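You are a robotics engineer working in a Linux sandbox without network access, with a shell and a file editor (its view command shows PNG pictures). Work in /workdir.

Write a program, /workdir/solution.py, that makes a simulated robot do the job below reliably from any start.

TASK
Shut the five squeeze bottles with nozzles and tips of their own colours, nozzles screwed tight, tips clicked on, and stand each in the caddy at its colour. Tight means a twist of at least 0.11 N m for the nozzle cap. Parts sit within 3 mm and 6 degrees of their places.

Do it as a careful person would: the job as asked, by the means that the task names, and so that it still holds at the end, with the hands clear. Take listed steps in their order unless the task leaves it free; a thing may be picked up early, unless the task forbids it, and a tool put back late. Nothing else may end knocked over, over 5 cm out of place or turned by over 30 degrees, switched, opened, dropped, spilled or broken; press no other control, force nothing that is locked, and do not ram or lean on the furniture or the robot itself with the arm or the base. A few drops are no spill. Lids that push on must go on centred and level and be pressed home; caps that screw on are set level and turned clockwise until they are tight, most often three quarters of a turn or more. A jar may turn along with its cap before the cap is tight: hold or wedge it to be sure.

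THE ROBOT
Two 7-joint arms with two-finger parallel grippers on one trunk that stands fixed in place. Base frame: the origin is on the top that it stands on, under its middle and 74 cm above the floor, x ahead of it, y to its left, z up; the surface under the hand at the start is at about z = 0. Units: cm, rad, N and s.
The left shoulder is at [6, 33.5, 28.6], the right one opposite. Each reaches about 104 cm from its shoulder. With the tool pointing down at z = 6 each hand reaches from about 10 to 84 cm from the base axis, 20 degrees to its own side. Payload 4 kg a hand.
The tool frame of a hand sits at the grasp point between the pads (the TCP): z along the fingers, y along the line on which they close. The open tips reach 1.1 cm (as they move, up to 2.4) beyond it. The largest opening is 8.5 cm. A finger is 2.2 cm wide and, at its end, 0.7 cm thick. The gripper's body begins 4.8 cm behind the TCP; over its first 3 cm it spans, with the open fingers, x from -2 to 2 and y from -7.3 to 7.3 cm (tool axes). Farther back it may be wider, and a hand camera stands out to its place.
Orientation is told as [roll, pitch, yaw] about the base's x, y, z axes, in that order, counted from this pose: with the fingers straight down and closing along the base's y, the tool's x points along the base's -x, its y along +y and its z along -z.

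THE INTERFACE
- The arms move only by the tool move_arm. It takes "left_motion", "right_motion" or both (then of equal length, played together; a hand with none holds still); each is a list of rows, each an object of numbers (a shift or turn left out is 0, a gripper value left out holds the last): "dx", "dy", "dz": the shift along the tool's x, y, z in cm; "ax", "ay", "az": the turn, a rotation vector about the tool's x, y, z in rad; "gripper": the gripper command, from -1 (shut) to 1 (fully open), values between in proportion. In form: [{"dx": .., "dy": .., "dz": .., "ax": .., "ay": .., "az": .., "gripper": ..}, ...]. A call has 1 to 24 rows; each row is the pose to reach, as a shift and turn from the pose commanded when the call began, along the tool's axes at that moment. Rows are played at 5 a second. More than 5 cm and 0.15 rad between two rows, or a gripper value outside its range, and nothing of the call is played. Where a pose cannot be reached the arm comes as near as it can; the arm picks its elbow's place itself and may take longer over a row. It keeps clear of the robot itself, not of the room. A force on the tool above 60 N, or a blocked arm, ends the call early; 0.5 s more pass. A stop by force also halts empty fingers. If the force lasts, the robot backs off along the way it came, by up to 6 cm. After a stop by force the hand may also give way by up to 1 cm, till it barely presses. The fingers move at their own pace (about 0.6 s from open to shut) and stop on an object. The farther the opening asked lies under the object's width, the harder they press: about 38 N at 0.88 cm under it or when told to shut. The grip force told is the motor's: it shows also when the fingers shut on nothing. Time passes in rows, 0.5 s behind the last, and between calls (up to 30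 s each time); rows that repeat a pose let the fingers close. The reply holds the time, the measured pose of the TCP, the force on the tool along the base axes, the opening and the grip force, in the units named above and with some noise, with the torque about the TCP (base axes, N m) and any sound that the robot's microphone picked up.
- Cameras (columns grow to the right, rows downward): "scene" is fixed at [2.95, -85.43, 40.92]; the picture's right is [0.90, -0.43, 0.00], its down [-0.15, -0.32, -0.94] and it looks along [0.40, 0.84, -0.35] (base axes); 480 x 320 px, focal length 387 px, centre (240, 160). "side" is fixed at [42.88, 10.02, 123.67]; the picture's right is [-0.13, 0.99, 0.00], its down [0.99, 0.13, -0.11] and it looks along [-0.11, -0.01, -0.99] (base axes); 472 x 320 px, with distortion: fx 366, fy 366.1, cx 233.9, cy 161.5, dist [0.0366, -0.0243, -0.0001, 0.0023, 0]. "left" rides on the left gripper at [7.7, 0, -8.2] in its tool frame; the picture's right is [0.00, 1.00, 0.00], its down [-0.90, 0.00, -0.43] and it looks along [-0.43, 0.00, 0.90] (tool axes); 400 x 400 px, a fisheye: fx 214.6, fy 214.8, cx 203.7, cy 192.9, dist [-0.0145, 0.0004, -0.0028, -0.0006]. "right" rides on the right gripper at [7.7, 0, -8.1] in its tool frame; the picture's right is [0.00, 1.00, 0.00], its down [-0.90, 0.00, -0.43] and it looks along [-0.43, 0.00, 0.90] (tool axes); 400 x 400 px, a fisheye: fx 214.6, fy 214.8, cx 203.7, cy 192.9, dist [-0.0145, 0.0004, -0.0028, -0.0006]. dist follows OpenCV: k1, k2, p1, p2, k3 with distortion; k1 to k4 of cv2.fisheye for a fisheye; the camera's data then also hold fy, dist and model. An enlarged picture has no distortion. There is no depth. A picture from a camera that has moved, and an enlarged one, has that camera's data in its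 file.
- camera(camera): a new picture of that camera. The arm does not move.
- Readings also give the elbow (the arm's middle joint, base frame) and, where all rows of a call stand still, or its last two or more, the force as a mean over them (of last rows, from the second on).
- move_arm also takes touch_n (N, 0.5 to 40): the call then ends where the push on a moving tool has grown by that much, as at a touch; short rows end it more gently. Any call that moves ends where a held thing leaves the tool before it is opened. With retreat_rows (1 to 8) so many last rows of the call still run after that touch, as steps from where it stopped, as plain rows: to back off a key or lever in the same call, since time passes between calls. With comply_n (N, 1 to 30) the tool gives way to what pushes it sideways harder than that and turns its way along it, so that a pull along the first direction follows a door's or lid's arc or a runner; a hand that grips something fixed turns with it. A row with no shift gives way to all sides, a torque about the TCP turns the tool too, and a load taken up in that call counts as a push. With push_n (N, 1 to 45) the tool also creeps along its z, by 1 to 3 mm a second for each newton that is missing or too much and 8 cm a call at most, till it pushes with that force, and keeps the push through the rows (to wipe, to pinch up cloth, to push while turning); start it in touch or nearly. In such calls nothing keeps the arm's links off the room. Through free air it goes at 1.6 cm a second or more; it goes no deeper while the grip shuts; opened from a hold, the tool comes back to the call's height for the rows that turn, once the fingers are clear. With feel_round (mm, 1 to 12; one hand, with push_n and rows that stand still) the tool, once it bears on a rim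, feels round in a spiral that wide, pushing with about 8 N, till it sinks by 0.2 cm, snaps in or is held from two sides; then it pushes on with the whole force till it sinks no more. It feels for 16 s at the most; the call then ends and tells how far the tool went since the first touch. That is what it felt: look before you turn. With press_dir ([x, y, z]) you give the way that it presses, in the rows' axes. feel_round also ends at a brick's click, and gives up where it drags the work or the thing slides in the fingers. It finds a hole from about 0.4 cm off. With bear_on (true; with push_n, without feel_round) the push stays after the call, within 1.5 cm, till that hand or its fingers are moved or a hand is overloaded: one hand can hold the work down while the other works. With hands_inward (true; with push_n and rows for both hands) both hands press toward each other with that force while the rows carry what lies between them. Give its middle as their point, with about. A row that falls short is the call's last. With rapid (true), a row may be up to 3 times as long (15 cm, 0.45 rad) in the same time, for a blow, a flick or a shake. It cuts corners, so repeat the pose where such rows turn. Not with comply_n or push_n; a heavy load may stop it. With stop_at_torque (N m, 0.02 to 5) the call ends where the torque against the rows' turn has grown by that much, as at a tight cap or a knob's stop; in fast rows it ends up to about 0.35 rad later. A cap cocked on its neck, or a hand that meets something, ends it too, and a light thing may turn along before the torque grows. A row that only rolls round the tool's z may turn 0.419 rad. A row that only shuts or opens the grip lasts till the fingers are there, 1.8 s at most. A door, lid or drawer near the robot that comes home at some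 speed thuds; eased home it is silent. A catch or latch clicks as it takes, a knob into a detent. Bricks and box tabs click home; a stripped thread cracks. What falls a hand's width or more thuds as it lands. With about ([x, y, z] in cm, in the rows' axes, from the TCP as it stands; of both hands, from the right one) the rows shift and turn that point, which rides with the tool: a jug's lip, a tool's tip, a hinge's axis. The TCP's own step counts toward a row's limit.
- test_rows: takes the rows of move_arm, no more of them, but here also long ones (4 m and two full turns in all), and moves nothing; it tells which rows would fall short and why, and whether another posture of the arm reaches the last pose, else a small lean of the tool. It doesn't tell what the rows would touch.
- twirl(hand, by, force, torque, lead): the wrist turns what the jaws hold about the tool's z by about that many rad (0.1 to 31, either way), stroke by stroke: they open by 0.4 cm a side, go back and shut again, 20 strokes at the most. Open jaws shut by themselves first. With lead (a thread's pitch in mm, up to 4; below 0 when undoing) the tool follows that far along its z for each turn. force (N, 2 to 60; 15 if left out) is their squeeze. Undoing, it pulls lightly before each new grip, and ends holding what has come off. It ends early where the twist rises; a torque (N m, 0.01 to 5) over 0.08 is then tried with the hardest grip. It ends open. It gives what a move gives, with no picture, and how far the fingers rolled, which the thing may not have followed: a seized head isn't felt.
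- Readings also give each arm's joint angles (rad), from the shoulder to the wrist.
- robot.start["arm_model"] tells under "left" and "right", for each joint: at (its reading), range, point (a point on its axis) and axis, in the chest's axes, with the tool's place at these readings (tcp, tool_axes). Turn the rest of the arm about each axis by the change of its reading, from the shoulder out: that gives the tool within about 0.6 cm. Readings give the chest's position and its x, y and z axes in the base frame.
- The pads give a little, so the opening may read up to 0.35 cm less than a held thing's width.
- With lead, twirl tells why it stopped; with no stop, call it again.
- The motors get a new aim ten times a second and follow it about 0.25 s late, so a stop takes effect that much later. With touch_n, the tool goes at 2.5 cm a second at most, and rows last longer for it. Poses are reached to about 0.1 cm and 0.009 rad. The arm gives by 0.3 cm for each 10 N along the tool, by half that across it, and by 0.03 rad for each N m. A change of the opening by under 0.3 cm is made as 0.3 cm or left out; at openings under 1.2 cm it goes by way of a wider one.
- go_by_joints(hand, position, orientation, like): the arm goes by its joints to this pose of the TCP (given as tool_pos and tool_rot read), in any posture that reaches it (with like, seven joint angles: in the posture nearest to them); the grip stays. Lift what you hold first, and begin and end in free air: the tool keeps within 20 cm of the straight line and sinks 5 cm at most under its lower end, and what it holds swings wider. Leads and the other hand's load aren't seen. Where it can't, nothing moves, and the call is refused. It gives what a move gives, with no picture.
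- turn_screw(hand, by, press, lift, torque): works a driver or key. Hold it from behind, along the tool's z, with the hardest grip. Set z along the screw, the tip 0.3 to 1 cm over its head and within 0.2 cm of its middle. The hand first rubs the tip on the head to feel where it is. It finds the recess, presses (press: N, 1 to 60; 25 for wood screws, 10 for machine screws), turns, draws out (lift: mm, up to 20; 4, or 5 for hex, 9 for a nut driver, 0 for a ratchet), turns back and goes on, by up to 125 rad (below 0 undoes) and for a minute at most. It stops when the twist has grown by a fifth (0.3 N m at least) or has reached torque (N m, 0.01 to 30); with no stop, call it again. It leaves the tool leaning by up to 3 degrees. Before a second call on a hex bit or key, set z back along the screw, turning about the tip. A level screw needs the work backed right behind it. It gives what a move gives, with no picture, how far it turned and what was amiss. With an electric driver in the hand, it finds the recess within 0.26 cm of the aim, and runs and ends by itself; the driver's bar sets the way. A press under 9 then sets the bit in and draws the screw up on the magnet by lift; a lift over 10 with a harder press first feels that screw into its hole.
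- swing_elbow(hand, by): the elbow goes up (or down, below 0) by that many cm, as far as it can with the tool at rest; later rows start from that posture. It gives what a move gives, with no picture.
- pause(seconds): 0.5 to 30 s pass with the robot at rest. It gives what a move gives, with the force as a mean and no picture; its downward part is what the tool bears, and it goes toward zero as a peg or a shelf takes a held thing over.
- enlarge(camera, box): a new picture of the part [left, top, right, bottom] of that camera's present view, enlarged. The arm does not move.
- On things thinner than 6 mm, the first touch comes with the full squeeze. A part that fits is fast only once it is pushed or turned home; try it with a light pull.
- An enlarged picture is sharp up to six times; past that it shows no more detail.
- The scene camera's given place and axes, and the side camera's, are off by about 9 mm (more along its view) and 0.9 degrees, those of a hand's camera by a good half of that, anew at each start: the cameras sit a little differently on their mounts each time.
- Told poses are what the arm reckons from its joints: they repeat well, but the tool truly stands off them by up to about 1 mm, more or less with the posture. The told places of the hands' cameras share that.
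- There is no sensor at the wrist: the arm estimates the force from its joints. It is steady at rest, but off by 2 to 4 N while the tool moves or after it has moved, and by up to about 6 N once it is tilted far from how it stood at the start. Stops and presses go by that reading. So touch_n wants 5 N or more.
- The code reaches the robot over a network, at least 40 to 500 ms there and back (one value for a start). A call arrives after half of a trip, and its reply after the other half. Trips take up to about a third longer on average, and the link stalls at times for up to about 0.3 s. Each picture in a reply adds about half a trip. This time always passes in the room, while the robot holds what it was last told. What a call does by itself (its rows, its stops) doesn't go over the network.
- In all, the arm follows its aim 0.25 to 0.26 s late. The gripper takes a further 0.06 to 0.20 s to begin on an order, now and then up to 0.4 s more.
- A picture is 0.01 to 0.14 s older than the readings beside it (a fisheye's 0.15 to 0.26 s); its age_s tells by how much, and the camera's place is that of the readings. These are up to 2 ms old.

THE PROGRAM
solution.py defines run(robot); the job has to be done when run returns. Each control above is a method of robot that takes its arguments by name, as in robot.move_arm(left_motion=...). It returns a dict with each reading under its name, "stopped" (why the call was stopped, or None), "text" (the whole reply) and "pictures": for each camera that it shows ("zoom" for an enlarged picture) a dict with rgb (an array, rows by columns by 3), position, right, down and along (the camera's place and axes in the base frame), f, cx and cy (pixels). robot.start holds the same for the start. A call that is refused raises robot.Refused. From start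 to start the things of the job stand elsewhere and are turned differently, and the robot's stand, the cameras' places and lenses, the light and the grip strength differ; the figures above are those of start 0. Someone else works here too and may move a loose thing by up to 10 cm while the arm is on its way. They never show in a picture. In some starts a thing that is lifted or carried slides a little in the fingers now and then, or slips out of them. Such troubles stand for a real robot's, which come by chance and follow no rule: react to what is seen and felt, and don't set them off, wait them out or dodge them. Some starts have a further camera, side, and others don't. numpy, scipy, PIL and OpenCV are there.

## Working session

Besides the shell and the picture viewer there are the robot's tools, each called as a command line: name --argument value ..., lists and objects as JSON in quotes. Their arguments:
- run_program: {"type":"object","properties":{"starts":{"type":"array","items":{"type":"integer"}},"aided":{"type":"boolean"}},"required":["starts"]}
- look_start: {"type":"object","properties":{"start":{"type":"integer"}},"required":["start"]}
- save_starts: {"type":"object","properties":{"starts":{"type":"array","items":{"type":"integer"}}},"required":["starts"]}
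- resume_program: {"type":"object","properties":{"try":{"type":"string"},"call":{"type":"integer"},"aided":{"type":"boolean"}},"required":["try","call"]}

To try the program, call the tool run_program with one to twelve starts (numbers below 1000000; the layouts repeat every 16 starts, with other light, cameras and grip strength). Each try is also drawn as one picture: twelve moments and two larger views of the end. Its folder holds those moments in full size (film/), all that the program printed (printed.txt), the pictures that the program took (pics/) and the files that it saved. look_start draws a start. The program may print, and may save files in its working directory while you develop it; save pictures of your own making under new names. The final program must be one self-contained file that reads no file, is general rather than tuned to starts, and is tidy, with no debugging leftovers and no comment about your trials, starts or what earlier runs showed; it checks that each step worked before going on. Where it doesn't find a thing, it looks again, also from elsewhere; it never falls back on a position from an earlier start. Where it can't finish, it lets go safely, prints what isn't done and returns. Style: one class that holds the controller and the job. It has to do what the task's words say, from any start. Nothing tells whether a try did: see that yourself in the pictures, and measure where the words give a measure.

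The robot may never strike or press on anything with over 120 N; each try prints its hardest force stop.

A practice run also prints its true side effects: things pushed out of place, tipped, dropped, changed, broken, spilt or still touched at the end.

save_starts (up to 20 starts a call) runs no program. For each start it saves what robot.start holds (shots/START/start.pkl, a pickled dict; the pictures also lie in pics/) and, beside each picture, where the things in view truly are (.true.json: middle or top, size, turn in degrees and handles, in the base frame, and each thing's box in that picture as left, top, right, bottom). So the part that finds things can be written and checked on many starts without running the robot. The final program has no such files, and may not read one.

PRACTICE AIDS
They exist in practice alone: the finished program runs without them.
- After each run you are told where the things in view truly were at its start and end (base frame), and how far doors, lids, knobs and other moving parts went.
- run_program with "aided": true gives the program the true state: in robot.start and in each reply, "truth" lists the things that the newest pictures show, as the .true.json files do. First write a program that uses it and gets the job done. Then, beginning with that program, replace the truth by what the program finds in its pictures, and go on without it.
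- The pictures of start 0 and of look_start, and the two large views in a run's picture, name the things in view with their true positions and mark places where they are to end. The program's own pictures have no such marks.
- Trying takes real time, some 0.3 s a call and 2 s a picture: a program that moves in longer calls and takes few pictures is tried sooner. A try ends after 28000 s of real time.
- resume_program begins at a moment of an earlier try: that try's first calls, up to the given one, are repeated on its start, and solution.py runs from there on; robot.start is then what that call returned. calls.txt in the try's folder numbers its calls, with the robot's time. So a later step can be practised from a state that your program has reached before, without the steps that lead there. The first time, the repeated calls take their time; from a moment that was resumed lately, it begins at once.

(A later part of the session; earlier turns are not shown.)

```bash
cd /workdir; cat src/20_arm.py
```

```text
class Setback(Exception):
    """A step did not work; place tells where the table needs another look, if anywhere."""

    def __init__(self, message, place=None):
        super().__init__(message)
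        self.place = place


class NoWay(Setback):
    """An arm finds no way to a pose."""


class OutOfReach(Setback):
    """A thing cannot be found or grasped as things stand."""


class BottleJob:
    """The controller of the two arms and the job that they do."""

    def __init__(self, robot):
        self.robot = robot
        self.reading = robot.start
        chest = np.array(robot.start['chest position'])
        arms = robot.start['arm_model']
        self.shoulder = {h: chest + [*arms[h]['point'][0][:2], arms[h]['point'][1][2]] for h in HANDS}
        self.stand = np.max([pillar(chest, 7, 60)] + [pillar(self.shoulder[h], 5, 34) for h in HANDS], 0)
        self.joint_range = {h: np.array(arms[h]['range']) for h in HANDS}
        self.fisheye = {h: robot.start['pictures'][h] for h in HANDS}
        self.lens_mount = {h: np.linalg.inv(self.tool(h)) @ camera_pose(self.fisheye[h]) for h in HANDS}
        self.lens_error = {h: np.eye(4) for h in HANDS}
        self.held = dict.fromkeys(HANDS)        # each hand's load, in its tool frame
        self.grip_width = {}
        self.at_work = False                    # whether the left hand holds its bottle ready for the right one
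        self.things = {}                        # what lies on the table, by kind and colour
        self.lost = set()
        self.misses = []                        # places where a closer look found nothing
        self.caddy = self.furniture = self.heights = self.swollen = None
        self.failed_grasps = []
        self.blocked = []                       # places that seemed free but were not
        self.surveys = 0
        self.snapped = self.giving_up = False

    # ------------------------------------------------------------------ readings and plain moves

    def call(self, control, **arguments):
        try:
            reply = getattr(self.robot, control)(**arguments)
        except self.robot.Refused as refusal:
            raise NoWay(f'{control} was refused: {refusal}') from None
        if 'left_tool_pos' in reply:
            self.reading = reply
        self.snapped |= any(sound in str(reply.get('heard')) for sound in ('snap', 'click'))
        for hand in HANDS:
            if self.held[hand] and self.opening(hand) < self.grip_width[hand] - .7:
                thing = self.let_go(hand)
                self.lost.add(key_of(thing))
                raise Setback(f'the {thing.colour} {thing.kind} slipped out of the {hand} hand')
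        return reply

    def tool(self, hand):
        axes = Rotation.from_euler('xyz', self.reading[f'{hand}_tool_rot']).as_matrix() @ FINGERS_DOWN
        return pose_of(self.reading[f'{hand}_tool_pos'], axes)

    def joints(self, hand):
        return np.array(self.reading[f'{hand}_joint angles'])

    def opening(self, hand):
        return self.reading[f'{hand}_gripper_width']

    def error_to(self, hand, pose):
        """The shift and the turn from the tool to a pose, in the tool's axes."""
        delta = np.linalg.inv(self.tool(hand)) @ pose
        return delta[:3, 3], Rotation.from_matrix(delta[:3, :3]).as_rotvec()

    def move(self, hand, pose, step=3., **options):
        """Moves in a straight line and tells why the move was stopped, if it was."""
        shift, twist = self.error_to(hand, pose)
        count = int(min(24, 1 + max(np.linalg.norm(shift) / step, np.linalg.norm(twist) / 0.12)))
        rows = [dict(zip(('dx', 'dy', 'dz', 'ax', 'ay', 'az'), (np.r_[shift, twist] * k / count).tolist()))
                for k in range(1, count + 1)]
        return self.call('move_arm', **{f'{hand}_motion': rows}, **options)['stopped']

    def go(self, hand, pose, tolerance=None):
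        """Moves through free air; with a tolerance, corrects until the reading is that near."""
        for _ in range(4):
            stopped = self.move(hand, pose)
            if stopped:
                raise Setback(f'the {hand} hand was stopped: {stopped}', self.tool(hand)[:3, 3])
            shift, twist = map(np.linalg.norm, self.error_to(hand, pose))
            if shift < (tolerance or 0.5) and twist < 0.03:
                return
        if shift > 0.5 or twist > 0.05:
            raise Setback(f'the {hand} hand falls short')

    def feel(self, hand, pose, step=.3):
        """Moves gently until the pose or a touch, and tells how far from the pose it ends."""
        self.move(hand, pose, step, touch_n=8)
        return np.linalg.norm(self.error_to(hand, pose)[0])

    def grip(self, hand, width):
        command = float(np.clip(2 * width / FULL_OPENING - 1, -1, 1))
        self.call('move_arm', **{f'{hand}_motion': [{'gripper': command}] * 2})
        return self.opening(hand)

    def load(self, hand):
        """What the hand holds, in the base frame."""
        return moved(self.held[hand], self.tool(hand))

    def take_hold(self, hand, thing):
        self.held[hand] = moved(thing, np.linalg.inv(self.tool(hand)))
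        self.grip_width[hand] = self.opening(hand)

    def let_go(self, hand):
        """Counts the hand's load among the things on the table again."""
        thing = self.things[key_of(self.held[hand])] = self.load(hand)
        self.held[hand] = None
        self.at_work &= hand != 'left'
        return thing

    # ------------------------------------------------------------------ kinematics and ways

    def inverse(self, hand, poses):
        """Joint angles (poses, postures, 7) for all elbow swings and both shoulder branches."""
        axes = poses[:, None, :3, :3]
        line = poses[:, None, :3, 3] - WRIST_TO_TCP * axes[..., 2] - self.shoulder[hand]
        length = np.linalg.norm(line, axis=-1, keepdims=True)
        along = line / length
        cosine = np.clip((UPPER_ARM ** 2 + length ** 2 - FOREARM ** 2) / (2 * UPPER_ARM * length), -1, 1)
        lean = UP + [0, .3 * SIDE[hand], 0]
        high = unit(lean - (along @ lean)[..., None] * along)
        out = np.cos(SWINGS)[:, None] * high + np.sin(SWINGS)[:, None] * np.cross(along, high)
        sine = np.sqrt(1 - cosine ** 2)
        upper, across = cosine * along + sine * out, sine * along - cosine * out
        bend = np.arccos(np.clip(np.sum(unit(line - UPPER_ARM * upper) * upper, -1), -1, 1))
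        frame = np.stack([across, np.cross(upper, across), upper], -1)
        wrist = np.swapaxes(frame @ turns(1, bend), -1, -2) @ axes @ np.diag([-1., -1., 1.])

        def zyz(m, sign):
            return [np.arctan2(sign * m[..., 1, 2], sign * m[..., 0, 2]),
                    sign * np.arccos(np.clip(m[..., 2, 2], -1, 1)),
                    np.arctan2(sign * m[..., 2, 1], -sign * m[..., 2, 0])]

        return np.stack(zyz(frame, BRANCHES) + [bend] + zyz(wrist, 1), -1) * JOINT_SIGNS[hand]

    def forward(self, hand, joints):
        """The tool's pose, and points along the middle of the arm's links, for joint angles (..., 7)."""
        a = np.moveaxis(joints * JOINT_SIGNS[hand], -1, 0)
        upper = turns(2, a[0]) @ turns(1, a[1]) @ turns(2, a[2])
        fore = upper @ turns(1, a[3])
        axes = fore @ turns(2, a[4]) @ turns(1, a[5]) @ turns(2, a[6]) @ np.diag([-1., -1., 1.])
        elbow = self.shoulder[hand] + UPPER_ARM * upper[..., 2]
        wrist = elbow + FOREARM * fore[..., 2]
        pose = np.zeros(joints.shape[:-1] + (4, 4))
        pose[..., :3, :3], pose[..., :3, 3], pose[..., 3, 3] = axes, wrist + WRIST_TO_TCP * axes[..., 2], 1
        links = [start[..., None, :] + np.array(steps)[:, None] * frame[..., None, :, 2] for start, frame, steps in (
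            (elbow, upper, range(-20, 0, 5)), (elbow, fore, range(0, 31, 5)), (wrist, axes, range(0, 17, 4)))]
        return pose, np.concatenate(links, -2)

    def headroom(self, points, margin, spare=0.):
        """How far sets of points (..., n, 3) stay above everything, past a margin to all sides.

        They are to keep the spare distance besides from all but the robot's own stand.
        """
        if (margin, spare) not in self.swollen:
            self.swollen[margin, spare] = np.maximum(swollen(self.heights, margin + spare), swollen(self.stand, margin))
        return (points[..., 2] - self.swollen[margin, spare][cells(points)]).min(-1)

    def hand_room(self, poses, opening):
        """The headroom of the hand at these poses."""
        pads, body = hand_points(opening)
        return np.minimum(self.headroom(carried(poses, pads), PAD_MARGIN), self.headroom(carried(poses, body), BODY_MARGIN))

    def postures(self, hand, poses):
        """Joint angles at the first pose from which straight moves reach the others; best first, with costs."""
        joints = self.inverse(hand, np.array(poses))
        low, high = self.joint_range[hand].T
        margin = np.minimum(joints - low, high - joints).min((0, 2))
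        smooth = np.abs(np.diff(joints, axis=0)).max((0, 2), initial=0) < 1.5
        free = (self.headroom(self.forward(hand, joints)[1], LINK_MARGIN) > 0).all(0)
        straightest = joints[..., [3, 5]].min((0, 2))
        cost = (.8 * SWINGS ** 2 + .25 * np.abs(joints[0] - self.joints(hand)).max(-1)
                + 4 * np.maximum(0, .35 - margin) + 3 * np.maximum(0, .6 - straightest))
        order = [k for k in np.argsort(cost) if margin[k] > .08 and smooth[k] and free[k] and straightest[k] > .25]
        return joints[0, order], cost[order]

    def outside(self, hand, joints):
        """Points on the hand and on what it holds, and along the links, at these joint angles."""
        pose, links = self.forward(hand, joints)
        points = list(hand_points(self.opening(hand))) + ([surface(self.held[hand], 1.)] if self.held[hand] else [])
        return carried(pose, np.concatenate(points)), links

    def arm_gap(self, hand, path, other=None):
        """The least distance between this arm, along a path of joint angles, and the other one."""
        radii = (0, LINK_RADIUS)
        others = zip(self.outside(OTHER[hand], self.joints(OTHER[hand]) if other is None else other), radii)
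        return min(cKDTree(theirs).query(mine.reshape(-1, 3), distance_upper_bound=20)[0].min() - a - b
                   for (theirs, a), (mine, b) in itertools.product(others, zip(self.outside(hand, path), radii)))

    def ways(self, hand, goal):
        """Lists of joint angles that lead to the goal clear of the room; the simplest first.

        The first and the last leg of each are straight up and straight down.
        """
        low, high = self.joint_range[hand].T

        def raised(joints):
            pose = self.forward(hand, joints)[0]
            found = [joints]
            for options in self.inverse(hand, np.array([shifted(pose, UP * rise) for rise in range(5, 31, 5)])):
                nearest = options[np.argmin(np.abs(options - found[-1]).sum(1))]
                if np.abs(nearest - found[-1]).max() > .8 or np.minimum(nearest - low, high - nearest).min() < .03:
                    break
                found.append(nearest)
            return found

        def clear(a, b):
            points, links = self.outside(hand, between([a, b]))
            tcp = self.forward(hand, between([a, b]))[0][:, :3, 3]
            chord = unit(tcp[-1] - tcp[0] + 1e-6)
            return (self.headroom(points, BODY_MARGIN, 2.3).min() > 0 and self.headroom(links, LINK_MARGIN, 1.5).min() > 0
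                    and np.linalg.norm(np.cross(tcp - tcp[0], chord), axis=1).max() < 17
                    and tcp[:, 2].min() > tcp[[0, -1], 2].min() - 4)

        starts, ends = raised(self.joints(hand)), raised(goal)
        pairs = sorted(itertools.product(range(len(starts)), range(len(ends))), key=lambda pair: sum(pair) + .1 * max(pair))
        for i, k in pairs:
            if clear(starts[i], ends[k]):
                yield [starts[i], ends[k]]
        for i, k in pairs[::3]:
            for x, y, share in itertools.product((30, 40), (40, 15), (.5, 0, 1)):
                mixed = (1 - share) * starts[i] + share * ends[k]
                for options in self.inverse(hand, np.array([pose_of([x, y * SIDE[hand], 36], tool_axes(np.pi))])):
                    via = np.r_[options[np.argmin(np.abs(options - mixed)[:, :5].sum(1) + 2 * SWINGS ** 2), :6], mixed[6]]
                    if clear(starts[i], via) and clear(via, ends[k]):
                        yield [starts[i], via, ends[k]]

    def go_by_joints(self, hand, joints):
        pose = self.forward(hand, joints)[0]
        with warnings.catch_warnings():
            warnings.simplefilter('ignore')
            angles = Rotation.from_matrix(pose[:3, :3] @ FINGERS_DOWN).as_euler('xyz')
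        return self.call('go_by_joints', hand=hand, position=pose[:3, 3].tolist(),
                         orientation=angles.tolist(), like=joints.tolist())['stopped']

    def travel(self, hand, poses, together=False):
        """Takes the arm to the first pose, in a posture that also reaches the others.

        The other arm makes way where it has to, unless both are to work together.
        """
        shift, twist = self.error_to(hand, poses[0])
        for goal in self.postures(hand, poses)[0][:4]:
            if np.hypot(*shift[:2]) < 2.5 and np.linalg.norm(twist) < .3 and np.abs(goal - self.joints(hand)).max() < .8:
                return self.go(hand, poses[0])
            refusals = 0
            for way in itertools.islice(self.ways(hand, goal), 12):
                path = between([self.joints(hand), *way, goal])
                if together:
                    if self.arm_gap(hand, path) < min(2.5, self.arm_gap(hand, path[[0, -1]]) - .3):
                        continue
                else:
                    work = self.inverse(hand, np.array(poses))
                    work = work[:, np.argmin(np.abs(work[0] - goal).sum(1))]
                    if self.arm_gap(hand, np.r_[path, work]) < 5:
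                        self.make_way(OTHER[hand], np.r_[path, work])
                if self.follow(hand, way):
                    return self.go(hand, poses[0])
                refusals += 1
                if refusals > 3:
                    break
        raise NoWay(f'the {hand} arm finds no way')

    def follow(self, hand, way):
        """Goes along a way; tells whether the robot took all of its legs."""
        if np.abs(way[0] - self.joints(hand)).max() > .01:
            self.go(hand, self.forward(hand, way[0])[0])
        for joints in way[1:]:
            try:
                stopped = self.go_by_joints(hand, joints)
            except NoWay:
                return False
            if stopped:
                raise Setback(f'the {hand} arm was stopped: {stopped}', self.tool(hand)[:3, 3])
        return True

    def make_way(self, hand, path=None):
        """Parks the arm on its own side, clear of a path that the other arm is to take."""
        axes = self.tool(hand)[:3, :3]
        level = abs(axes[2, 2]) < .3
        places = [pose_of([x, y * SIDE[hand], 30 if level else 36],
                          tool_axes(-2. * SIDE[hand], -np.pi / 2) if level else tool_axes(-2.2 * SIDE[hand]))
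                  for x, y in ((34, 36), (30, 52), (24, 66))]

        def gap(place):
            joints = self.postures(hand, [place])[0]
            if not len(joints):
                return -np.inf
            return 20 if path is None else self.arm_gap(OTHER[hand], path, joints[0])

        self.travel(hand, [max(places, key=lambda place: min(gap(place), 8))], together=True)

    # ------------------------------------------------------------------ pictures

    def enlarge(self, hand, box):
        shot = self.call('enlarge', camera=hand, box=[int(round(v)) for v in box])['pictures']['zoom']
        return Record(hand=hand, rgb=shot['rgb'], f=shot['f'], centre=np.array([shot['cx'], shot['cy']]),
                      told=camera_pose(shot), hands=[(self.tool(h), self.opening(h)) for h in HANDS])

    def wide_view(self, hand):
        """Four enlarged quarters of the middle of the camera's view, joined into one picture."""
        self.call('pause', seconds=.5)
        cx, cy = self.fisheye[hand]['cx'], self.fisheye[hand]['cy']
        size, f = 840, 500.
        joined = np.zeros((size, size, 3), np.uint8)
        for sx, sy in itertools.product((-1, 1), (-1, 1)):
            tile = self.enlarge(hand, [*np.minimum([cx - sx, cy - sy], [cx + sx * 134, cy + sy * 134]),
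                                       *np.maximum([cx - sx, cy - sy], [cx + sx * 134, cy + sy * 134])])
            scale = f / tile.f
            warp = np.c_[scale * np.eye(2), size / 2 - scale * tile.centre]
            part = np.s_[(sy > 0) * size // 2:(1 + (sy > 0)) * size // 2, (sx > 0) * size // 2:(1 + (sx > 0)) * size // 2]
            joined[part] = cv2.warpAffine(tile.rgb, warp, (size, size))[part]
        return Record(hand=hand, rgb=joined, f=f, centre=np.full(2, size / 2), told=tile.told)

    def close_view(self, hand, point, radius):
        """An enlarged picture of the ball of that radius round the point."""
        self.call('pause', seconds=.5)
        x, y, z = self.tool(hand)[:3, :3].T @ (point - self.tool(hand)[:3, 3]) - LENS
        seen = np.array([y, -x * np.cos(LENS_SLANT) - z * np.sin(LENS_SLANT), z * np.cos(LENS_SLANT) - x * np.sin(LENS_SLANT)])
        camera = self.fisheye[hand]
        off = np.hypot(*seen[:2]) + 1e-9
        middle = [camera['cx'], camera['cy']] + camera['f'] * np.arctan2(off, seen[2]) * seen[:2] / off
        half = np.clip(camera['f'] * radius / np.linalg.norm(seen), 30, 120)
        middle = np.clip(middle, half, np.array(camera['rgb'].shape[1::-1]) - half)
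        return self.enlarge(hand, [*(middle - half), *(middle + half)])
```

```bash
cd /workdir; cat src/35_stock.py src/40_hand.py
```

```text
    # ------------------------------------------------------------------ taking stock

    def redraw(self, without=None):
        """Draws the height map anew from all that is known."""
        self.heights, self.swollen = self.furniture.astype(np.float32), {}
        if self.caddy:
            self.heights[self.on_caddy(map_points())] = CADDY_SIZE[2]
        for key, thing in self.things.items():
            if key != without and key not in self.lost:
                points = surface(thing, .18)
                np.maximum.at(self.heights, cells(points), points[:, 2])

    def on_caddy(self, points):
        inside = (points[..., :2] - self.caddy.pose[:2, 3]) @ self.caddy.pose[:2, :2]
        return (np.abs(inside) < CADDY_SIZE[:2] / 2).all(-1)

    def look_from(self, hand, pose):
        """A list of the wide view from that pose, empty if the arm cannot get there."""
        if self.hand_room(pose, FULL_OPENING) < 2 or not len(self.postures(hand, [pose])[0]):
            return []
        try:
            self.travel(hand, [pose])
        except NoWay:
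            return []
        return [self.wide_view(hand)]

    def survey(self):
        """Wide views of the whole table by the free hands, from somewhat different places each time."""
        shift = np.sin(np.array([2., 4., 5.]) * self.surveys) * [4, 6, 25]
        self.surveys += 1
        views = []
        for hand in ('right', 'left'):
            if not self.held[hand]:
                self.grip(hand, FULL_OPENING)
                for *place, slant in SURVEY:
                    x, y, azimuth = (place + shift) * [1, SIDE[hand], SIDE[hand]]
                    views += self.look_from(hand, viewpoint(np.array([x, y, 0]), np.radians(azimuth), np.radians(slant), 42 + abs(slant) / 4.5))
        return views

    def look_around(self, point, slant=20, distance=42):
        """Wide views of a place from three sides, by the nearer hand; by a free one if there is any."""
        free = [hand for hand in HANDS if not self.held[hand]]
        hand = min(free, key=lambda h: np.linalg.norm(point - self.shoulder[h]), default='right')
        if free:
            self.grip(hand, FULL_OPENING)
        views, sides = [], []
        while len(views) < 3:
            options = []
            for azimuth in np.arange(12) * np.pi / 6:
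                pose = viewpoint(point, azimuth, np.radians(slant), distance)
                costs = self.postures(hand, [pose])[1]
                if len(costs) and all(heading(azimuth) @ heading(side) < .6 for side in sides):
                    options.append((costs[0], azimuth, pose))
            if not options:
                break
            _, azimuth, pose = min(options, key=lambda option: option[0])
            sides.append(azimuth)
            views += self.look_from(hand, pose)
        return views

    def first_look(self):
        """Calibrates the cameras and finds the furniture and the things of the job."""
        self.furniture = np.interp(map_points()[..., 0], [50, 60, 75, 76], [14, 28, 28, 150])
        self.redraw()
        views = []
        for attempts_left in (2, 1, 0):
            views += self.survey()
            try:
                leaflet = self.find_leaflet(self.calibrate(views))
                self.caddy = self.find_caddy(views)
                break
            except Setback:
                if not attempts_left:
                    raise
        self.things = {(kind, colour): thing_of(kind, colour, WORK_FOOT, UP) for kind in SHAPES for colour in COLOURS}
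        self.lost = set(self.things)
        self.furniture = np.maximum(leaflet, self.find_boards(views))
        self.update(views)

    def support(self, thing):
        """The height of the surface that the thing rests on: by the map, and by its own height where that is in doubt."""
        points = surface(thing, .3)
        contact = points[points[:, 2] < lowest(thing) + .25].mean(0)
        under = self.furniture[cells(contact + (1.3 if thing.kind == 'bottle' else .9) * CIRCLE[::6])]
        levels = {BOARD_HEIGHT if 0 < height < 2.5 else 0 for height in under}
        if self.on_caddy(contact):
            levels = [CADDY_FLOOR, CADDY_SIZE[2]] + ([] if stands(thing) else list(levels))
        return min(levels, key=lambda level: abs(level - lowest(thing)))

    def settled(self, thing, views, support):
        """The thing brought to rest on its support, along the line on which the views see it."""
        level = levelled(thing)
        sight = np.sum([unit(self.camera(view)[:3, 3] - middle(thing)) for view in views], 0)
        level.base += sight / sight[2] * (support - lowest(level))
        return level

    def shown(self, thing, views):
        """The largest share of the thing at which one of the views shows its colour."""
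        points = surface(thing, RADIUS[thing.kind] / 2)
        return max((self.coverage(view, thing.colour, points) for view in views), default=0)

    def find(self, like, views):
        """The likeliest place of a thing in these views, and how well it fits there."""
        larger = [self.things[key] for key in [(kind, like.colour) for kind in SHAPES if RADIUS[kind] > RADIUS[like.kind]]
                  if key in self.things and key not in self.lost]
        larger += [self.load(hand) for hand in HANDS if self.held[hand]]
        low, high = PICTURE_AREA[like.kind]
        best = None, 0.
        for point, area, seen_in in self.spots(views, like.colour):
            if not low < area < high or (like.kind != 'bottle' and point[2] > 6.5):
                continue
            for thing, share in self.locate(like, point, views):
                level = levelled(thing)
                support = self.support(level)
                gap = abs(lowest(level) - support) / (2 if like.kind == 'bottle' else 1)
                if gap > .9 or any(np.linalg.norm(surface(other, .5) - middle(thing), axis=1).min() < .5 for other in larger):
                    continue
                score = (share + .25 * (like.kind == 'bottle') - .5 * gap ** 2 - max(0, .6 - self.shown(thing, views))
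                         - .1 * (0 < level.axis[2] < 1)
                         - .15 * sum(key == key_of(like) and np.linalg.norm(at - middle(thing)) < 1.5 for key, at in self.misses))
                if score > best[1]:
                    best = self.settled(thing, seen_in, support), score
        return best

    def update(self, views):
        """Looks in the views for all that is lost, or is not seen where it should be."""
        for kind, colour in itertools.product(SHAPES, COLOURS):
            key = kind, colour
            if key in self.things and (key in self.lost or self.shown(self.things[key], views) < .35):
                thing, score = self.find(self.things[key], views)
                if score > (.35 if key in self.lost else .6):
                    self.things[key] = thing
                    if key in self.lost and thing.mounted and thing.mounted[-1] in (LOOSE_NOZZLE, LOOSE_TIP):
                        if self.shown(taken_apart(thing)[-1], views) < .75 * self.shown(taken_apart(thing)[0], views):
                            self.part_fell_off(thing, thing.base)
                    self.lost.discard(key)
        self.redraw()

    def part_fell_off(self, bottle, where):
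        kind, _ = bottle.mounted.pop()
        self.things[kind, bottle.colour] = thing_of(kind, bottle.colour, where, UP)
        self.lost.add((kind, bottle.colour))

    def search(self, key):
        """Finds a thing again: round the place where it last was, then all over the table."""
        self.lost.add(key)
        self.update(self.look_around(middle(self.things[key]) * [1, 1, 0]))
        if key in self.lost:
            self.update(self.survey())
        if key in self.lost:
            raise OutOfReach(f'the {key[1]} {key[0]} was not found')

    def take_stock(self, place):
        """Looks afresh at a place and at the caddy, since things may have been moved."""
        centre = self.caddy.pose[:3, 3] + CADDY_SIZE[2] * UP
        views = self.look_around(centre, 25, 44)
        if np.linalg.norm((place - centre)[:2]) > 12:
            views += self.look_around(place * [1, 1, 0])
        labels = [max((self.coverage(view, colour, self.label(self.caddy.pose, slot)) for view in views), default=0)
                  for colour, slot in self.caddy.slots.items()]
        try:
            caddy = self.find_caddy(views)
        except Setback:
            caddy = self.caddy if min(labels) > .6 else self.find_caddy(views + self.survey())
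        for key, thing in self.things.items():
            if self.on_caddy(thing.base) and self.shown(thing, views) < .8:
                self.things[key] = moved(thing, caddy.pose @ np.linalg.inv(self.caddy.pose))
        self.caddy = caddy
        self.update(views)

    def examine(self, thing, views):
        """The thing as close views show it, or None if it is not about where it should be."""
        leeway = .3, .3, .003 if abs(thing.axis[2]) == 1 else .06
        (seen,), share = max((self.track([way], views, [leeway]) for way in look_alikes(thing)), key=lambda result: result[1])
        if share < .4 or self.shown(seen, views) < .2:
            return None
        seen = self.settled(self.right_way_round(seen, views), views, self.support(thing))
        near = np.linalg.norm(middle(seen) - middle(thing)) < (1.8 if thing.kind == 'bottle' else 1.)
        return seen if near else None

    def stations(self, radius):
        """Free and flat places on the table, the handiest first."""
        heights = np.maximum(self.heights, self.stand)
        steps = cv2.morphologyEx(heights, cv2.MORPH_GRADIENT, np.ones((3, 3), np.uint8)) > 0
        flat, low = (CELL * cv2.distanceTransform(np.uint8(~mask), cv2.DIST_L2, 5)
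                     for mask in (steps | (heights > 1), heights > 6))
        places = np.array([(x, y, 0.) for x in np.arange(15, 47) for y in np.arange(-30, 47)])
        at = cells(places)
        places[:, 2] = heights[at]
        cost = (np.linalg.norm(places - [27, -4, 0], axis=1) / 25 + .3 * np.maximum(0, radius + 2.5 - flat[at])
                + .2 * np.maximum(0, 11 - low[at]) + 100 * (flat[at] < radius)
                + 2 * sum(np.linalg.norm(places - place, axis=1) < 7 for place in self.blocked))
        chosen = []
        while len(chosen) < 8 and cost.min() < 100:
            chosen.append((places[cost.argmin()], cost.min()))
            cost[np.linalg.norm(places - chosen[-1][0], axis=1) < 7] = 100
        return chosen

    # ------------------------------------------------------------------ picking up and putting down

    @staticmethod
    def pinch(point, axes, bite, width):
        """The tool pose that has the point between its pads, a bite over their lowest corner."""
        up, reach = axes[2] * [1, 0, 1], finger_reach(width)
        line = np.array([-1.1 * np.sign(up[0]), 0, reach]) + bite * up + np.outer(np.linspace(-4, 4, 161), [up[2], 0, -up[0]])
        on_pad = (np.abs(line[:, 0]) <= 1.1) & (line[:, 2] <= reach)
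        return pose_of(point - axes @ line[on_pad].mean(0), axes)

    def from_top(self, thing, azimuth, tilt=0.):
        """The pose and width of a grasp on a standing thing; a bottle with a tight nozzle is taken by that."""
        if thing.kind != 'bottle':
            radius, height, bite = RADIUS[thing.kind], .9, .7
            if thing.axis[2] < 0:
                height = .85 if thing.kind == 'nozzle' else 1.
                bite = 1. if thing.kind == 'nozzle' else .7
        elif TIGHT_NOZZLE in thing.mounted:
            radius, height, bite = RADIUS['nozzle'], 10.7, .7
        else:
            radius, height, bite = RADIUS['bottle'], 8., .5 if thing.mounted else 1.4
        axes = turn_between(UP, thing.axis * np.sign(thing.axis[2])) @ tool_axes(azimuth, tilt)
        return self.pinch(thing.base + height * thing.axis, axes, bite, 2 * radius), 2 * radius

    def grasps(self, thing):
        """Ways to take the thing, as (pose, width, cost)."""
        if stands(thing):
            for azimuth, tilt in itertools.product(np.arange(24) * np.pi / 12, (0, -22, 22, -45, 45)):
                yield *self.from_top(thing, azimuth, np.radians(tilt)), abs(tilt) / 25
            return
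        radius, support = RADIUS[thing.kind], self.support(thing)
        holds = {'bottle': (7.4, 5, 2.5), 'nozzle': (.9, 1.3, .5), 'tip': (1.15, 1.55, .7, 1.95)}[thing.kind]
        for (rank, hold), side, tilt, shallow in itertools.product(enumerate(holds), (0, 1), range(-45, 46, 15), (0, 1)):
            point = thing.base + hold * thing.axis
            bite = .3 if shallow else min(point[2] - support - .2, 1.8)
            axes = tool_axes(azimuth_of(thing.axis) + side * np.pi, np.radians(tilt))
            if bite > .25:
                yield self.pinch(point, axes, bite, 2 * radius), 2 * radius, abs(tilt) / 45 + .35 * rank + 1.5 * shallow + .3 * side
        if thing.kind == 'tip':
            for side, tilt, aside in itertools.product((-1, 1), range(-45, 46, 15), (0, -.5, .5, -.9, .9)):
                azimuth = azimuth_of(thing.axis) + side * np.pi / 2
                yield (self.pinch(middle(thing) + aside * heading(azimuth), tool_axes(azimuth, np.radians(tilt)), .47, LENGTH['tip']),
                       LENGTH['tip'], 1.5 + abs(tilt) / 45 + abs(aside))

    def choose_grasp(self, hands, thing, suits, near=None):
        """The best grasp that is clear, within reach and suits what is to follow; None if there is none.

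        Grasps that are turned like the pose near come first.
        """
        self.redraw(without=key_of(thing))
        options = []
        for pose, width, cost in self.grasps(thing):
            path = np.array([backed(pose, by) for by in (0, 1, 2.5, 5, 8, 12)])
            gaps = list(itertools.takewhile(lambda gap: self.hand_room(path, width + 2 * gap).min() > 0, (0, .3, .5, .75, 1.1)))
            if len(gaps) < 2:
                continue
            cost += 1.5 * (1.1 - gaps[-1]) + 2 * sum(np.abs(pose - tried).max() < .35 for tried in self.failed_grasps)
            if near is not None:
                cost += 3 * min(1., np.linalg.norm(pose[:3, :3] - near[:3, :3]))
            poses = [backed(pose, 12), backed(pose, 5), pose, shifted(pose, 10 * UP)]
            for hand in hands:
                for reach in self.postures(hand, poses)[1][:1]:
                    options.append(Record(hand=hand, pose=pose, poses=poses, width=width, cost=cost + reach,
                                          opening=width + 2 * np.clip(gaps[-1] - .2, .3, .8)))
        options.sort(key=lambda option: option.cost)
        verdicts = {}
        for option in options:
            held = moved(thing, np.linalg.inv(option.pose))
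            manner = option.hand, *np.round(np.r_[held.axis, held.base], 1)
            if manner not in verdicts:
                verdicts[manner] = suits(option.hand, held)
            if verdicts[manner]:
                self.redraw()
                return option
        self.redraw()
        return None

    def approach(self, hands, key, suits):
        """Brings a hand over the thing and looks at it until the grasp is sure; None if no grasp suits."""
        for _ in range(7):
            if key in self.lost:
                self.search(key)
            thing = self.things[key]
            grasp = self.choose_grasp(hands, thing, suits)
            if not grasp:
                return None
            hand, radius = grasp.hand, {'bottle': 10, 'nozzle': 4.5, 'tip': 3.5}[thing.kind]
            centre = middle(thing) + thing.axis * 2 * bool(thing.mounted)
            try:
                self.travel(hand, grasp.poses)
            except NoWay:
                self.failed_grasps.append(grasp.pose)
                continue
            self.grip(hand, grasp.opening)
            views = [self.close_view(hand, centre, radius)]
            seen = self.examine(thing, views)
            if seen:
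                self.go(hand, grasp.poses[1])
                views.append(self.close_view(hand, centre, radius))
                seen = self.examine(thing, views)
            if not seen:
                self.misses.append((key, middle(thing)))
                self.lost.add(key)
                continue
            self.things[key] = seen
            grasp = self.choose_grasp([hand], seen, suits, near=grasp.pose)
            if grasp:
                shift, twist = self.error_to(hand, grasp.poses[1])
                if np.linalg.norm(shift) < 2.5 and np.linalg.norm(twist) < .3:
                    return grasp
            self.go(hand, backed(self.tool(hand), 7))
        raise Setback(f'no sure grasp on the {key[1]} {key[0]} was found')

    def pick(self, hands, key, suits):
        """Picks the thing up and tells with which hand; None if no grasp suits."""
        grasp = self.approach(hands, key, suits)
        if not grasp:
            return None
        hand, thing = grasp.hand, self.things[key]
        if abs(self.opening(hand) - grasp.opening) > .3:
            self.grip(hand, grasp.opening)
        self.go(hand, backed(grasp.pose, 4), .1)
        if self.feel(hand, grasp.pose) > .25 or not self.close_on(hand, grasp.width):
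            self.failed_grasps.append(grasp.pose)
            raise Setback(f'the {hand} hand did not get the {key[1]} {key[0]}', thing.base)
        self.take_hold(hand, self.things.pop(key))
        self.centre_load(hand)
        self.redraw()
        self.go(hand, shifted(self.tool(hand), 4 * UP))
        self.check_load(hand)
        return hand

    def close_on(self, hand, width):
        """Shuts the fingers and tells whether they stop at that width."""
        return -.4 < self.grip(hand, 0) - width < .2

    def centre_load(self, hand):
        """The pads bring what they hold into their middle plane."""
        held = self.held[hand]
        centre = middle(held) * [1, 0, 1]
        held.axis = unit(held.axis * ([1, 0, 1] if abs(held.axis[1]) < .7 else [0, 1, 0]))
        held.base += centre - middle(held)

    def check_load(self, hand):
        """Looks at how the load sits between the fingers now."""
        thing = self.load(hand)
        view = self.close_view(hand, middle(thing), {'bottle': 10, 'nozzle': 4, 'tip': 3}[thing.kind])
        (seen,), share = self.track([thing], [view], [(.1, .15, .03)])
        if share > .4:
            self.take_hold(hand, seen)
            self.centre_load(hand)

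    @staticmethod
    def placing(held, point, up, spin):
        """The tool pose that has the held thing's base at the point and its axis along up."""
        axes = frame_about(up) @ turn(spin * UP) @ frame_about(held.axis).T
        return pose_of(point - axes @ held.base, axes)

    def plan_putting(self, hand, held, upright, stations):
        """The best way to put a held thing down, standing or lying; None if there is none."""
        width = self.grip_width[hand] if self.held[hand] else 2 * RADIUS[held.kind]
        if upright:
            rest = held
        else:
            up = unit(held.axis * held.axis[2] - UP + [1e-6, 0, 0])
            rest = Record(axis=up, base=middle(held) - RADIUS[held.kind] * up)
        best = None
        for (place, place_cost), spin in itertools.product(stations, np.arange(16) * np.pi / 8):
            if best and place_cost > best.cost:
                break
            pose = self.placing(rest, place, UP, spin)
            drop = max(0, place[2] + .2 - carried(pose, hand_points(width)[0])[:, 2].min())
            pose = shifted(pose, drop * UP)
            poses = [shifted(pose, 6 * UP), pose, backed(pose, 9)]
            if drop < 1.5 and self.hand_room(np.array(poses + [backed(pose, 4)]), width + 1.8).min() > 0:
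                for reach in self.postures(hand, poses)[1][:1]:
                    if not best or place_cost + reach < best.cost:
                        best = Record(poses=poses, cost=place_cost + reach, place=place, drop=drop)
        return best

    def stations_for(self, thing, upright):
        return self.stations({'bottle': 3 if upright else 8, 'nozzle': 3.5, 'tip': 2.5}[thing.kind])

    def put_down(self, hand, upright=None):
        """Puts the hand's load on a free place; a bottle standing, where the grasp allows it."""
        for upright in (upright,) if upright is not None else (self.held[hand].kind == 'bottle', False, True):
            stations = self.stations_for(self.held[hand], upright)
            plan = self.plan_putting(hand, self.held[hand], upright, stations)
            if plan:
                break
        else:
            raise Setback('there is no place to put it down')
        self.travel(hand, plan.poses)
        self.check_load(hand)
        plan = self.plan_putting(hand, self.held[hand], upright, [(plan.place, 0)]) or plan
        self.travel(hand, plan.poses)
        depth = .15 if plan.drop else 1.2
        if (self.feel(hand, shifted(plan.poses[1], .8 * UP), .5) > .5
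                or self.feel(hand, shifted(plan.poses[1], -depth * UP), .12) > depth + .7):
            self.blocked.append(plan.place)
            self.go(hand, plan.poses[0])
            raise Setback('the place was not free', plan.place)
        self.release(hand, 9)

    def release(self, hand, retreat):
        thing = self.let_go(hand)
        thing.base[2] += self.support(thing) - lowest(thing)
        self.redraw()
        self.grip(hand, self.opening(hand) + 1.5)
        self.go(hand, backed(self.tool(hand), retreat))

    def rearrange(self, key):
        """Moves a thing to a free place: a bottle onto its foot if that can be done at once, all else lying."""
        thing = self.things[key]
        for upright in (True, False) if thing.kind == 'bottle' else (False,):
            stations = self.stations_for(thing, upright)
            hand = self.pick([hand for hand in HANDS if not self.held[hand]], key,
                             lambda hand, held: self.plan_putting(hand, held, upright, stations))
            if hand:
                return self.put_down(hand, upright)
        raise OutOfReach(f'the {key[1]} {key[0]} cannot be grasped')
```

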